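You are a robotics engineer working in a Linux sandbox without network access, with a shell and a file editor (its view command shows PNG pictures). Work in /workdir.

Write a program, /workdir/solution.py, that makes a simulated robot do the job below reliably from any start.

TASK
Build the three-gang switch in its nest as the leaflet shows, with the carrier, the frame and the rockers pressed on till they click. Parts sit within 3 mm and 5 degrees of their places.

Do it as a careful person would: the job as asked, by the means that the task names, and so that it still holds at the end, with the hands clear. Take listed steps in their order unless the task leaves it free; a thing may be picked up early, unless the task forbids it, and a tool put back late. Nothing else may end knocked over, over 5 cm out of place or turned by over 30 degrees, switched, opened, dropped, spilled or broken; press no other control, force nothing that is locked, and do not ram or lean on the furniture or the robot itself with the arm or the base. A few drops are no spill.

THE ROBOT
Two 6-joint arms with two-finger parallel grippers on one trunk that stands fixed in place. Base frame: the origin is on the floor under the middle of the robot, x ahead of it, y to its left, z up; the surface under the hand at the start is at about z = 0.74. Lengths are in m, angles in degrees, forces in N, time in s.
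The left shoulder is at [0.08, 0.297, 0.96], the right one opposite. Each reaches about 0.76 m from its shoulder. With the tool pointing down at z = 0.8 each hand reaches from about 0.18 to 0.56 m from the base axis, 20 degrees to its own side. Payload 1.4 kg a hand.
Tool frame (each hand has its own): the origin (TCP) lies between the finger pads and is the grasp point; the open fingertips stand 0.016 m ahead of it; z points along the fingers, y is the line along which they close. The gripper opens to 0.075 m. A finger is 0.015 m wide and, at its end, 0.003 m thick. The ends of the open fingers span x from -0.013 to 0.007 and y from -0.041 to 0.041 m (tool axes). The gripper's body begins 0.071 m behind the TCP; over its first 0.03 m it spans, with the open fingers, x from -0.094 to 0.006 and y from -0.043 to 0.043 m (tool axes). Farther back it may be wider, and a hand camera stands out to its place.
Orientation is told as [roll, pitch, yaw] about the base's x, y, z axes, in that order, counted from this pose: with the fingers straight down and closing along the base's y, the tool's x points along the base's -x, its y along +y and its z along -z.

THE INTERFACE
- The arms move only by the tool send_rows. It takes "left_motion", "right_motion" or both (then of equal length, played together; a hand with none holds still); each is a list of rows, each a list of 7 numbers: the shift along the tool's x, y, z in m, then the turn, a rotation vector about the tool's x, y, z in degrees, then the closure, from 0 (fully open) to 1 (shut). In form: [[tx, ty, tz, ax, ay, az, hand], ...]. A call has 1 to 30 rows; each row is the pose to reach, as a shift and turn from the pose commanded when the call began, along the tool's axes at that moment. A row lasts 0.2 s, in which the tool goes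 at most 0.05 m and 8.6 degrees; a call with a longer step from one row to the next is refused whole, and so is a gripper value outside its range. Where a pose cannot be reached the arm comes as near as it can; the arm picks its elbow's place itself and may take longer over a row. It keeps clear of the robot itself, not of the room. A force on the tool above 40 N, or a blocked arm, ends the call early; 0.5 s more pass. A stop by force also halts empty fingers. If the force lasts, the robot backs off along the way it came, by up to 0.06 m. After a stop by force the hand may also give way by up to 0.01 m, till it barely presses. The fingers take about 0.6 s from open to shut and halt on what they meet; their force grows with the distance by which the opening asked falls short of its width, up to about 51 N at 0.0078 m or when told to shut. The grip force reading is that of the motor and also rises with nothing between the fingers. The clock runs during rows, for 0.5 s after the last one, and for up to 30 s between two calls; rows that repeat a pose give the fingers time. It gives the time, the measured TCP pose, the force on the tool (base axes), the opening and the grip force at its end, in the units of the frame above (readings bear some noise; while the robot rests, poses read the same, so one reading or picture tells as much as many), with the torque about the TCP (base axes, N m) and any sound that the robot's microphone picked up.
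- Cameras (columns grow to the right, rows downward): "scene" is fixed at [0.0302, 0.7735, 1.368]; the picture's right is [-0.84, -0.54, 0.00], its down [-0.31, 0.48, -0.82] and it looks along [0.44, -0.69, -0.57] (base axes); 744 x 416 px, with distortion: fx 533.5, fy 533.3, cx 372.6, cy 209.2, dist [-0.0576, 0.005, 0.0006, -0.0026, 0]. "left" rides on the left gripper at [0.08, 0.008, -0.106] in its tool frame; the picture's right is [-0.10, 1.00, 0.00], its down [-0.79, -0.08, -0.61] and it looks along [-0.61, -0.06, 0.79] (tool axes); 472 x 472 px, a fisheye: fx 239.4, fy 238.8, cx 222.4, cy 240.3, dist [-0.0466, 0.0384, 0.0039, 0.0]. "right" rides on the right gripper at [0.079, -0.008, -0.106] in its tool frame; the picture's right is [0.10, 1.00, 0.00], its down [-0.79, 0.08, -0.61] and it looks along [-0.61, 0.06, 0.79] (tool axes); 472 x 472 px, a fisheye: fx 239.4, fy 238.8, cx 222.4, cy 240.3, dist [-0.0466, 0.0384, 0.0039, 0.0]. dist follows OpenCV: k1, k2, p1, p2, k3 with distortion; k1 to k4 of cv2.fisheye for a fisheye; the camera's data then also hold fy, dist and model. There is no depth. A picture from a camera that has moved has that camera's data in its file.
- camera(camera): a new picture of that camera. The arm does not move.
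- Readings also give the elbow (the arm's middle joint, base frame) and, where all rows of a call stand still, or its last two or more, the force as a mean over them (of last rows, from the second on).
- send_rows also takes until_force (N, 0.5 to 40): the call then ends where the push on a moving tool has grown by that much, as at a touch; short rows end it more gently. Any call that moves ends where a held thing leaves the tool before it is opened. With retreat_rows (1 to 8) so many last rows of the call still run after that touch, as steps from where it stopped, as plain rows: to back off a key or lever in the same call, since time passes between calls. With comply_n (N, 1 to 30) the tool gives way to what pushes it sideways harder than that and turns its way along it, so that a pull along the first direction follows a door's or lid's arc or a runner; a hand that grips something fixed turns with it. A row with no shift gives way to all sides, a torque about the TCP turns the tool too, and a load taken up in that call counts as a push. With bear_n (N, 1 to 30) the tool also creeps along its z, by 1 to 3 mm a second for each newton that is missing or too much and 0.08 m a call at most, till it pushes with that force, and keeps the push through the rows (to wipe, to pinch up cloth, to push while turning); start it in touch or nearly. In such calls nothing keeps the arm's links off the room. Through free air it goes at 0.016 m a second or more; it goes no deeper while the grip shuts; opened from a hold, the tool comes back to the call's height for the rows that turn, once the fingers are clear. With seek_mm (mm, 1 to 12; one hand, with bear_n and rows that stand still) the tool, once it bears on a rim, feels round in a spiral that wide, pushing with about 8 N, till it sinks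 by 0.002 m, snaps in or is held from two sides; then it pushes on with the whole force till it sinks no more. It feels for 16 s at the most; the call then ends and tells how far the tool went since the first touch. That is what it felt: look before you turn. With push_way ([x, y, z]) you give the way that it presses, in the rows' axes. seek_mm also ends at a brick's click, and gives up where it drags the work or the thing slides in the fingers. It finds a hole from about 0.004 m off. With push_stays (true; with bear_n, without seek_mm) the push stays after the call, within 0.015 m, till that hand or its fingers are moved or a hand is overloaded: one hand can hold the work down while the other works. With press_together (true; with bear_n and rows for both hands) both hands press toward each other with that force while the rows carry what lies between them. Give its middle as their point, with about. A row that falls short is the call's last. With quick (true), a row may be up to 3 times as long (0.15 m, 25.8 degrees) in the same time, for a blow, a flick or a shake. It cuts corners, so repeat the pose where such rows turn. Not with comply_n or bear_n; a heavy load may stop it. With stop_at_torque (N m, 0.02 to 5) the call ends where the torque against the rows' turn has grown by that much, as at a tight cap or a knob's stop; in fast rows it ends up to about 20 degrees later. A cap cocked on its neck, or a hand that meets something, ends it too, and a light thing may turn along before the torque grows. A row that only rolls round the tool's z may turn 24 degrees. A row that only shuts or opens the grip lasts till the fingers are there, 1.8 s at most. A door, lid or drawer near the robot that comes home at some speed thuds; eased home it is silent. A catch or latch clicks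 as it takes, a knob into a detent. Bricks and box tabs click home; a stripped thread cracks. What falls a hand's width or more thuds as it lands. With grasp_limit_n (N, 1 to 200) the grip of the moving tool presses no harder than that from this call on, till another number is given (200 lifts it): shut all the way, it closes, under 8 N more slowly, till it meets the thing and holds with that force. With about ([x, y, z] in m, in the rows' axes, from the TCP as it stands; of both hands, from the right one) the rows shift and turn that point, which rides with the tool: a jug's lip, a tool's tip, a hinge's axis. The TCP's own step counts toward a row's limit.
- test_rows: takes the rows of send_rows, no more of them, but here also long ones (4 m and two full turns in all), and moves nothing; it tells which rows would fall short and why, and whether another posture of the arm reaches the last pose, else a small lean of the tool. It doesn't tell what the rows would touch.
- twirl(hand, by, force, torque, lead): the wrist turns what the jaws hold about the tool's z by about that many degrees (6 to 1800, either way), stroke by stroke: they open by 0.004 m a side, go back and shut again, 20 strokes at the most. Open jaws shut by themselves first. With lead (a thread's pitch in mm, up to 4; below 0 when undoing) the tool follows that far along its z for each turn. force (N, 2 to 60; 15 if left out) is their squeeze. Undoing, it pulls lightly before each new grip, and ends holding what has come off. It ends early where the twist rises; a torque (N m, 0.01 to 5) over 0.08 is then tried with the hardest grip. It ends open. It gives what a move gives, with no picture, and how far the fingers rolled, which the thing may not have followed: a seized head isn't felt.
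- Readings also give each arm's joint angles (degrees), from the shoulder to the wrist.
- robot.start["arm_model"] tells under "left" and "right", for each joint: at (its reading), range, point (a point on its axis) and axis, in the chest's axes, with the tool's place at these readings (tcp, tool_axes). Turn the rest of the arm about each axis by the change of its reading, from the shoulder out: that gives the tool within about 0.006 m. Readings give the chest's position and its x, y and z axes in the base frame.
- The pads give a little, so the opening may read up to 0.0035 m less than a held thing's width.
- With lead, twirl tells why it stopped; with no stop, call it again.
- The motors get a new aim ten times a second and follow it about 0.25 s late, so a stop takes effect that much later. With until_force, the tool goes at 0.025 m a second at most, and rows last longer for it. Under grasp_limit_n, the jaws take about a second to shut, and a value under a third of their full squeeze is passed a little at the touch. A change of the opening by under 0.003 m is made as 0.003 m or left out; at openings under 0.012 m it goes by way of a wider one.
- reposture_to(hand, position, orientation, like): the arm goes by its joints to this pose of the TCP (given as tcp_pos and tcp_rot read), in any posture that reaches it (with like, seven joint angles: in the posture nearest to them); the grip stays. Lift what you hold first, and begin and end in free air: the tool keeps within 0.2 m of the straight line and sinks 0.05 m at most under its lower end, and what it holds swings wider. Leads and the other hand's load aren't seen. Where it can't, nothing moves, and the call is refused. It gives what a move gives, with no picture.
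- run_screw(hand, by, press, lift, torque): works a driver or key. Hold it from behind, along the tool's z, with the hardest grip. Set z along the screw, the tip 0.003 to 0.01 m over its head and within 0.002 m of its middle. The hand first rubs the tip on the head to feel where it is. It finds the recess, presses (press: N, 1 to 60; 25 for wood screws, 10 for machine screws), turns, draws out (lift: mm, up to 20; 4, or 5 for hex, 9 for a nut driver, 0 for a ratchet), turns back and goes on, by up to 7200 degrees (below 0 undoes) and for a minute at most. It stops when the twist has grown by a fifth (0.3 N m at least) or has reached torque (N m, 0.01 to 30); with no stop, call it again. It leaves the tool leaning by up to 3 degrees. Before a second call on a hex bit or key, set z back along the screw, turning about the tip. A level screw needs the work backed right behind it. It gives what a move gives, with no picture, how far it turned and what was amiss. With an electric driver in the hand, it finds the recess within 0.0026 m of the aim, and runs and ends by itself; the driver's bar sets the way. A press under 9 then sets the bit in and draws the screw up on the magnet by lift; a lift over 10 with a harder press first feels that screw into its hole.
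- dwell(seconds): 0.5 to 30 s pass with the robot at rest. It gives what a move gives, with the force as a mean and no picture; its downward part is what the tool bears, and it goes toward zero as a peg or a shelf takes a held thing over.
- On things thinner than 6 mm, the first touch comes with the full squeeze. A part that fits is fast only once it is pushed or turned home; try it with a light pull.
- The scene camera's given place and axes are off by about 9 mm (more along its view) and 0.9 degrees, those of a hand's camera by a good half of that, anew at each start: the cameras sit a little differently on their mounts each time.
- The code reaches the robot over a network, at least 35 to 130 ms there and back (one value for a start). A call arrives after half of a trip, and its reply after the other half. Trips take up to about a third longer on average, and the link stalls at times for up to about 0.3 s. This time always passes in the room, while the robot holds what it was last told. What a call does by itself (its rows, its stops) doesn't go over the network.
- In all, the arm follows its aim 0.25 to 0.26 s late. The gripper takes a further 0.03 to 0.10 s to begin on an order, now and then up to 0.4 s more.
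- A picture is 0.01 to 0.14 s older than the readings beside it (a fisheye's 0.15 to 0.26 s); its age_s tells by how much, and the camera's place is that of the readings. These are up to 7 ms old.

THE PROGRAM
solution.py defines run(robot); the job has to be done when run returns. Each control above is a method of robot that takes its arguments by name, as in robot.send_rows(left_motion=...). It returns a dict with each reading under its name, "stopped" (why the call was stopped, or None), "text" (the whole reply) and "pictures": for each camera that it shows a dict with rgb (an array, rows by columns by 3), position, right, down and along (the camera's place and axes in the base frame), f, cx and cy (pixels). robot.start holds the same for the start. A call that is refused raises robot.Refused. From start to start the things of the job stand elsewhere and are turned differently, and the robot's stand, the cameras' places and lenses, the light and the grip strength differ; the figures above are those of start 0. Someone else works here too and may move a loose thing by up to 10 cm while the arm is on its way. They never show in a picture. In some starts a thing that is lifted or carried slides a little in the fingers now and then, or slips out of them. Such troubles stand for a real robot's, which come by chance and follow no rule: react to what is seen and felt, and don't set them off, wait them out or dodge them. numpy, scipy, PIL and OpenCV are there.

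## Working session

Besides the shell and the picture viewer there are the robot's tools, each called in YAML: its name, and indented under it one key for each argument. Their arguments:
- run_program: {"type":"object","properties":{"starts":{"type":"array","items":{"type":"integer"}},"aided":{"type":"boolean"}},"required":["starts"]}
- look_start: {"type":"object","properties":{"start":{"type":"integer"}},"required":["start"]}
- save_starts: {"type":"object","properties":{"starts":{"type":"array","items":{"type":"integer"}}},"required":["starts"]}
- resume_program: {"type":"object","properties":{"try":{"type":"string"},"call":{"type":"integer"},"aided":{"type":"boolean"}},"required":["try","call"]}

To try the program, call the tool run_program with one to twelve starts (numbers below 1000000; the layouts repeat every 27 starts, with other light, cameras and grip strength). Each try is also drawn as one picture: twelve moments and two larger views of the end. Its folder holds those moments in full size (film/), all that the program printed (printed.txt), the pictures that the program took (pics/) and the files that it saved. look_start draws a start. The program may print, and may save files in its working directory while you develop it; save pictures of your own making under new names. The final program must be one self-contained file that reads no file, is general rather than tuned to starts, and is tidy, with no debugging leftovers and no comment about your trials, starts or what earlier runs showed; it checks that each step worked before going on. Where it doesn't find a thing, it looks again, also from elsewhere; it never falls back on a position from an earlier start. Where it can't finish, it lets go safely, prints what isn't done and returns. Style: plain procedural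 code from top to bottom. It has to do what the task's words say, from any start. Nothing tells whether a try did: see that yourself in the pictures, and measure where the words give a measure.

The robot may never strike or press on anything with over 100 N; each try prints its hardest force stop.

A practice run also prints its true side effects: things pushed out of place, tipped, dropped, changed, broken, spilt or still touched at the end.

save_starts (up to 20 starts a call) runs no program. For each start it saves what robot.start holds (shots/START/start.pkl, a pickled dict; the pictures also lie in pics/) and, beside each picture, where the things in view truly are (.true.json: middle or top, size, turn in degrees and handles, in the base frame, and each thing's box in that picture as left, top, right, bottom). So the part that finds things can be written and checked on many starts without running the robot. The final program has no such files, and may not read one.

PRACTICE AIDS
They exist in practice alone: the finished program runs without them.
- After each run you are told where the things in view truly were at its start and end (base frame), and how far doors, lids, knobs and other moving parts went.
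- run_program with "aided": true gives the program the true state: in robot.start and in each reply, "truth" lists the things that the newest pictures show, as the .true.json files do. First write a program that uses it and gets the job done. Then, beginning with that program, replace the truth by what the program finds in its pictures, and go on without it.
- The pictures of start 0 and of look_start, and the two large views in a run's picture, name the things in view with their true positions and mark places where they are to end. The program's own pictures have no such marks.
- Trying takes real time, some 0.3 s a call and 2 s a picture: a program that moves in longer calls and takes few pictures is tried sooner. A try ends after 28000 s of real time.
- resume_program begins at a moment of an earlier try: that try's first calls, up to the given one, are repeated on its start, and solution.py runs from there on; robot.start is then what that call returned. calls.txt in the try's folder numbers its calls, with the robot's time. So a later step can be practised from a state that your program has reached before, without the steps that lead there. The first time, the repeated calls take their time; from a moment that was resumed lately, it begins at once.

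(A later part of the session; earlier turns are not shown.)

run_program:
  starts: [135,136,142,143]
  aided: true

```text
start 135: the program ran to its end; ended at 632 s after 222 calls; force stops 0; side effects: none; picture: runs/041_start135/film.png
truly, at the start (base frame, m): common bar middle [0.653, 0.076, 0.749], turned 15.0 degrees; neon lamp block middle [0.644, 0.028, 0.749], turned 40.0 degrees; screw terminal middle [0.6, 0.144, 0.749], turned -125.0 degrees; seesaw contact middle [0.326, 0.359, 0.749], turned -108.0 degrees; plunger toggle middle [0.542, -0.225, 0.753], turned -173.0 degrees; screw terminal middle [0.53, 0.501, 0.749], turned -2.0 degrees; seesaw contact middle [0.453, 0.32, 0.749], turned 1.0 degrees; plunger toggle middle [0.378, -0.369, 0.753], turned 17.0 degrees; screw terminal middle [0.635, 0.348, 0.749], turned -46.0 degrees; seesaw contact middle [0.545, 0.161, 0.749], turned 6.0 degrees; plunger toggle middle [0.685, -0.1, 0.753], turned 121.0 degrees; toggle carrier middle [0.367, 0.029, 0.749], turned -115.0 degrees; gold frame middle [0.41, -0.134, 0.744], turned 74.0 degrees; white rocker middle [0.677, -0.05, 0.746], turned -100.0 degrees; white rocker middle [0.612, -0.038, 0.746], turned -159.0 degrees; white rocker middle [0.36, -0.086, 0.746], turned 22.0 degrees
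truly, at the end (base frame, m): common bar middle [0.423, 0.151, 0.744], turned -132.0 degrees; neon lamp block middle [0.644, 0.028, 0.749], turned 40.0 degrees; screw terminal middle [0.6, 0.144, 0.749], turned -125.0 degrees; seesaw contact middle [0.326, 0.359, 0.749], turned -108.0 degrees; plunger toggle middle [0.542, -0.225, 0.753], turned -173.0 degrees; screw terminal middle [0.53, 0.501, 0.749], turned -2.0 degrees; seesaw contact middle [0.453, 0.32, 0.749], turned 1.0 degrees; plunger toggle middle [0.378, -0.369, 0.753], turned 17.0 degrees; screw terminal middle [0.635, 0.348, 0.749], turned -46.0 degrees; seesaw contact middle [0.545, 0.161, 0.749], turned 6.0 degrees; plunger toggle middle [0.685, -0.1, 0.753], turned 121.0 degrees; toggle carrier middle [0.367, 0.029, 0.749], turned -115.0 degrees; gold frame middle [0.41, -0.134, 0.744], turned 74.0 degrees; white rocker middle [0.677, -0.05, 0.746], turned -100.0 degrees; white rocker middle [0.612, -0.038, 0.746], turned -159.0 degrees; white rocker middle [0.36, -0.086, 0.746], turned 22.0 degrees
Not built in: bar 1, contact 1, contact 2, contact 3, terminal 1, terminal 2, terminal 3, lamp 1, carrier 1, toggle 1, toggle 2, toggle 3, frame 1, rocker 1, rocker 2, rocker 3

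start 136: the program ran to its end; ended at 1060 s after 376 calls; force stops 0; side effects: none; picture: runs/041_start136/film.png
truly, at the start (base frame, m): common bar middle [0.467, 0.367, 0.749], turned 105.0 degrees; neon lamp block middle [0.567, 0.134, 0.749], turned -114.0 degrees; screw terminal middle [0.495, -0.117, 0.749], turned 171.0 degrees; seesaw contact middle [0.635, 0.442, 0.749], turned 152.0 degrees; plunger toggle middle [0.362, -0.048, 0.753], turned 148.0 degrees; screw terminal middle [0.656, 0.192, 0.749], turned 142.0 degrees; seesaw contact middle [0.309, 0.12, 0.749], turned 17.0 degrees; plunger toggle middle [0.32, -0.101, 0.753], turned 64.0 degrees; screw terminal middle [0.528, 0.143, 0.749], turned 180.0 degrees; seesaw contact middle [0.419, -0.019, 0.749], turned -109.0 degrees; plunger toggle middle [0.531, -0.085, 0.753], turned -92.0 degrees; toggle carrier middle [0.282, 0.246, 0.749], turned 59.0 degrees; gold frame middle [0.325, -0.363, 0.744], turned 37.0 degrees; white rocker middle [0.285, 0.01, 0.746], turned 129.0 degrees; white rocker middle [0.447, 0.13, 0.746], turned 39.0 degrees; white rocker middle [0.512, -0.186, 0.746], turned -90.0 degrees
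truly, at the end (base frame, m): common bar middle [0.535, 0.03, 0.763], turned -90.0 degrees; neon lamp block middle [0.567, 0.134, 0.749], turned -114.0 degrees; screw terminal middle [0.495, -0.117, 0.749], turned 171.0 degrees; seesaw contact middle [0.517, 0.06, 0.763], turned 90.0 degrees; plunger toggle middle [0.362, -0.048, 0.753], turned 148.0 degrees; screw terminal middle [0.656, 0.192, 0.749], turned 142.0 degrees; seesaw contact middle [0.425, -0.099, 0.749], turned 21.0 degrees; plunger toggle middle [0.32, -0.101, 0.753], turned 64.0 degrees; screw terminal middle [0.528, 0.143, 0.749], turned 180.0 degrees; seesaw contact middle [0.517, 0.001, 0.763], turned -90.0 degrees; plunger toggle middle [0.531, -0.085, 0.753], turned -92.0 degrees; toggle carrier middle [0.282, 0.246, 0.749], turned 59.0 degrees; gold frame middle [0.325, -0.363, 0.744], turned 37.0 degrees; white rocker middle [0.285, 0.01, 0.746], turned 129.0 degrees; white rocker middle [0.447, 0.129, 0.746], turned 39.0 degrees; white rocker middle [0.512, -0.186, 0.746], turned -90.0 degrees
Not built in: contact 2, terminal 1, terminal 2, terminal 3, lamp 1, carrier 1, toggle 1, toggle 2, toggle 3, frame 1, rocker 1, rocker 2, rocker 3

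start 142: the program ran to its end; ended at 509 s after 184 calls; force stops 0; side effects: none; picture: runs/041_start142/film.png
truly, at the start (base frame, m): common bar middle [0.541, -0.176, 0.749], turned 13.0 degrees; neon lamp block middle [0.518, 0.325, 0.749], turned -22.0 degrees; screw terminal middle [0.568, 0.084, 0.749], turned 122.0 degrees; seesaw contact middle [0.487, 0.363, 0.749], turned 57.0 degrees; plunger toggle middle [0.348, -0.039, 0.753], turned 118.0 degrees; screw terminal middle [0.6, 0.28, 0.749], turned -100.0 degrees; seesaw contact middle [0.512, 0.208, 0.749], turned 93.0 degrees; plunger toggle middle [0.731, -0.028, 0.753], turned 124.0 degrees; screw terminal middle [0.669, 0.154, 0.749], turned -42.0 degrees; seesaw contact middle [0.602, 0.238, 0.749], turned -146.0 degrees; plunger toggle middle [0.395, -0.016, 0.753], turned 38.0 degrees; toggle carrier middle [0.521, 0.45, 0.749], turned -20.0 degrees; gold frame middle [0.56, -0.274, 0.744], turned -128.0 degrees; white rocker middle [0.475, -0.114, 0.746], turned 173.0 degrees; white rocker middle [0.434, 0.063, 0.746], turned -49.0 degrees; white rocker middle [0.494, 0.116, 0.746], turned 8.0 degrees
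truly, at the end (base frame, m): common bar middle [0.349, 0.112, 0.749], turned 63.0 degrees; neon lamp block middle [0.518, 0.325, 0.749], turned -22.0 degrees; screw terminal middle [0.568, 0.084, 0.749], turned 122.0 degrees; seesaw contact middle [0.487, 0.363, 0.749], turned 57.0 degrees; plunger toggle middle [0.348, -0.039, 0.753], turned 118.0 degrees; screw terminal middle [0.6, 0.28, 0.749], turned -100.0 degrees; seesaw contact middle [0.512, 0.208, 0.749], turned 93.0 degrees; plunger toggle middle [0.731, -0.028, 0.753], turned 124.0 degrees; screw terminal middle [0.669, 0.154, 0.749], turned -42.0 degrees; seesaw contact middle [0.602, 0.238, 0.749], turned -146.0 degrees; plunger toggle middle [0.395, -0.016, 0.753], turned 38.0 degrees; toggle carrier middle [0.521, 0.45, 0.749], turned -20.0 degrees; gold frame middle [0.56, -0.274, 0.744], turned -128.0 degrees; white rocker middle [0.475, -0.114, 0.746], turned 173.0 degrees; white rocker middle [0.434, 0.063, 0.746], turned -49.0 degrees; white rocker middle [0.494, 0.116, 0.746], turned 8.0 degrees
Not built in: bar 1, contact 1, contact 2, contact 3, terminal 1, terminal 2, terminal 3, lamp 1, carrier 1, toggle 1, toggle 2, toggle 3, frame 1, rocker 1, rocker 2, rocker 3

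start 143: the program ran to its end; ended at 820 s after 268 calls; force stops 0; side effects: none; picture: runs/041_start143/film.png
truly, at the start (base frame, m): common bar middle [0.362, 0.323, 0.749], turned -127.0 degrees; neon lamp block middle [0.417, 0.297, 0.749], turned 34.0 degrees; screw terminal middle [0.702, 0.43, 0.749], turned 164.0 degrees; seesaw contact middle [0.423, 0.0, 0.749], turned -149.0 degrees; plunger toggle middle [0.463, 0.109, 0.753], turned -147.0 degrees; screw terminal middle [0.583, 0.27, 0.749], turned 53.0 degrees; seesaw contact middle [0.394, 0.07, 0.749], turned 135.0 degrees; plunger toggle middle [0.637, 0.159, 0.753], turned -150.0 degrees; screw terminal middle [0.361, 0.124, 0.749], turned -28.0 degrees; seesaw contact middle [0.537, 0.342, 0.749], turned -136.0 degrees; plunger toggle middle [0.431, -0.051, 0.753], turned -128.0 degrees; toggle carrier middle [0.549, 0.424, 0.749], turned 6.0 degrees; gold frame middle [0.523, -0.302, 0.752], turned -169.0 degrees; white rocker middle [0.58, 0.189, 0.746], turned 82.0 degrees; white rocker middle [0.506, 0.236, 0.746], turned -158.0 degrees; white rocker middle [0.334, 0.08, 0.746], turned -110.0 degrees
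truly, at the end (base frame, m): common bar middle [0.418, 0.225, 0.744], turned -130.0 degrees; neon lamp block middle [0.417, 0.297, 0.749], turned 34.0 degrees; screw terminal middle [0.702, 0.43, 0.749], turned 164.0 degrees; seesaw contact middle [0.423, 0.0, 0.749], turned -149.0 degrees; plunger toggle middle [0.463, 0.109, 0.753], turned -147.0 degrees; screw terminal middle [0.583, 0.27, 0.749], turned 53.0 degrees; seesaw contact middle [0.394, 0.07, 0.749], turned 135.0 degrees; plunger toggle middle [0.637, 0.159, 0.753], turned -150.0 degrees; screw terminal middle [0.361, 0.124, 0.749], turned -28.0 degrees; seesaw contact middle [0.537, 0.342, 0.749], turned -136.0 degrees; plunger toggle middle [0.431, -0.051, 0.753], turned -128.0 degrees; toggle carrier middle [0.549, 0.424, 0.749], turned 6.0 degrees; gold frame middle [0.523, -0.302, 0.752], turned -169.0 degrees; white rocker middle [0.58, 0.189, 0.746], turned 82.0 degrees; white rocker middle [0.506, 0.236, 0.746], turned -158.0 degrees; white rocker middle [0.334, 0.08, 0.746], turned -110.0 degrees
Not built in: bar 1, contact 1, contact 2, contact 3, terminal 1, terminal 2, terminal 3, lamp 1, carrier 1, toggle 1, toggle 2, toggle 3, frame 1, rocker 1, rocker 2, rocker 3
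```

```bash
cd /workdir; ./ev.sh 041 | cut -c1-700; grep -h "FOUND" runs/041*/notes.txt
```

```text
#### runs/041_start135
FAILED 88/38 c.71 [6.3l t42] p.84 w-1.0 s.72 LOST@100/40 =inf FOUND0.95@109/45 [23.3l t111>] w-0.9 s.64 laid@123/47 FOUND0.52@130/49 c.82^-0.0 [19.5l sk24 t54>] p.79 w-29.1 c.82^0.0 [21.2l sk24 t54>] p.76 w-29.1 c.81^0.0 [22.7l sk36 t54>] p.75 w-72.0 c.78^-0.0 [24.2l sk36 t54>] p.79 w-55.3 c.79^0.0 [NONE] c.82^0.0 [NONE] c.82^0.0 [NONE] c.82^0.0 [NONE] c.82^0.0 [NONE] c.82^0.0 [NONE] c.82^0.0 [NONE] c.82^0.0 [NONE] c.82^0.0 [NONE]
#### runs/041_start136
bar0 88/38 c.65 [3.8l t24] p.90 w-1.0 s.72 LOST@99/40 =inf FOUND1.04@108/45 [27.3l t99>] w0.6 s.69 laid@121/47 c.86^0.0 [19.4l sk-36 t-36>] p.84 w-52.6 c.85^0.0 c.74^-0.0 [19.9l sk-24 t54>] p.79 w-29.1 c.85^-0.0 [19.2l t54>] p.81 w-1.0 s.66 laid@184/62 c.79 c.73 [4.7r t33] p.80 w-1.2 s.71 f1 !stopped in row 6 (right hand): the hel@214/70 =0.4
FAILED 280/90 c.89 [2.6l t21] p.83 w-1.1 s.69 LOST@291/92 =inf FOUND0.85@300/97 [20.0r t102>] w-1.5 s.67 laid@313/99 FOUND0.71@321/101 [10.3r t54>] w-12.0 FOUND0.73@335/103 [10.2l t54>] w-12.0 FOUND0.75@346/105 [12.3r t54>] w-12.0 FOUND0.72@360/107 [14.6r sk12 t54>] w-12.0 FOUND0.71@374/109
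#### runs/041_start142
FAILED 89/38 c.79 [8.2r t48] p.91 w-1.1 s.79 LOST@104/40 =inf FOUND1.00@114/45 [12.6r sk-12 t48>] w-0.1 s.41 laid@127/47 FOUND0.57@135/49 [NONE] FOUND0.61@139/51 [17.2r t-24>] w-72.0 FOUND0.59@154/53 [22.4r t138>] w-72.0 FOUND0.57@169/55 [17.6r t-6>] w-72.0 FOUND0.59@182/57
#### runs/041_start143
FAILED 88/38 c.80 [2.7l t18] p.91 w-1.1 s.77 LOST@98/40 =inf FOUND0.97@107/45 [18.5l t3>] w0.5 s.57 laid@119/47 c.76^-0.0 c.74^-0.0 [18.4r sk-36 t-36>] p.83 w-72.0 c.78^-0.0 c.73^-0.0 [19.9r sk-36 t-36>] p.82 w-72.0 c.76^-0.0 c.72^-0.0 [22.3r sk-24 t-36>] p.84 w-72.0 c.78^-0.0 c.72^-0.0 [23.8r sk-12 t-36>] p.83 w-28.3 c.80^-0.0 c.73^-0.0 [25.3r sk-24 t-36>] p.86 w-29.5 c.81^-0.0 [NONE] c.79^-0.0 [NONE] c.80^-0.0 [NONE] c.79^-0.0 [NONE] c.79^-0.0 [NONE] c.78^-0.0 [NONE] c.80^-0.0 [NONE] c.78^-0.0 [NONE]
109/45 FOUND bar [0.94, 0.95, 0.87, 0.86] [-59.3, 59.0, -16.7] up 0.06
130/49 FOUND bar [0.52, 0.51, 0.48, 0.48] [-53.7, 80.2, 31.1] up -0.33
108/45 FOUND bar [1.04, 0.97, 0.97, 1.04] [-57.2, 69.3, -18.0] up -0.05
300/97 FOUND contact [0.85, 0.82, 0.75, 0.74] [-27.7, 72.6, -11.2] up -0.66
321/101 FOUND contact [0.71, 0.67, 0.68, 0.69] [49.0, -62.9, 46.2] up -0.40
335/103 FOUND contact [0.71, 0.71, 0.7, 0.73] [48.1, -62.9, 42.5] up -0.16
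346/105 FOUND contact [0.74, 0.71, 0.75, 0.73] [51.6, -63.8, 44.8] up -0.46
360/107 FOUND contact [0.69, 0.68, 0.72, 0.69] [52.1, -64.6, 44.1] up -0.50
374/109 FOUND contact [0.71, 0.71, 0.71, 0.67] [57.4, -65.7, 39.9] up 0.28
114/45 FOUND bar [1.0, 0.99, 0.99, 0.99] [-0.7, 16.5, 4.7] up 0.97
135/49 FOUND bar [0.57, 0.55, 0.56, 0.56] [86.9, 1.2, 63.0] up -0.55
139/51 FOUND bar [0.61, 0.56, 0.57, 0.55] [73.9, -10.0, 75.3] up 0.52
154/53 FOUND bar [0.59, 0.58, 0.57, 0.55] [77.8, -11.4, 68.4] up -0.61
169/55 FOUND bar [0.57, 0.54, 0.54, 0.54] [79.8, -4.3, 67.9] up 0.57
182/57 FOUND bar [0.57, 0.59, 0.55, 0.56] [78.8, -6.0, 70.7] up 0.51
107/45 FOUND bar [0.8, 0.8, 0.97, 0.81] [-2.9, 9.9, 5.1] up 0.06
```

```bash
cd /workdir; ls; wc -l lib?.py
```

```text
__pycache__
an1.py
an2.py
an3.py
bak
cam.py
dev.py
dimfit.pkl
dims.py
dims2.py
dims3.py
dimviews.pkl
drop_dev.py
dv.py
e1.py
e2.py
e3.py
ed.py
edge.py
ev.sh
ex2.py
ex3.py
exp.py
fing.py
full_dev.py
head.py
kin.py
kinba.py
lay.py
lg.sh
lib0.py
lib1.py
lib2.py
lib3.py
lib3_old.py
lib4.py
lib4_old.py
lib5.py
mont.py
nest27.pkl
nestba.py
o1.txt
o2.txt
part_dev.py
pics
runs
sh.py
shots
show.py
solution.py
start0
sv56.pkl
sv57.pkl
sv58.pkl
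sv61.pkl
sv64.pkl
sv65.pkl
sv68.pkl
sv72.pkl
sv74.pkl
sv77.pkl
t1.py
t10.py
t11.py
t12.py
t13.py
t14.py
t15.py
t16.py
t17.py
t18.py
t19.py
t2.py
t20.py
t21.py
t22.py
t23.py
t24.py
t25.py
t26.py
t27.py
t28.py
t29.py
t3.py
t30.py
t31.py
t32.py
t33.py
t34.py
t35.py
t36.py
t37.py
t38.py
t39.py
t4.py
t40.py
t41.py
t42.py
t5.py
t6.py
t7.py
t8.py
t9.py
v
   561 lib0.py
   215 lib1.py
   388 lib2.py
   317 lib3.py
   528 lib4.py
   141 lib5.py
  2150 total
```

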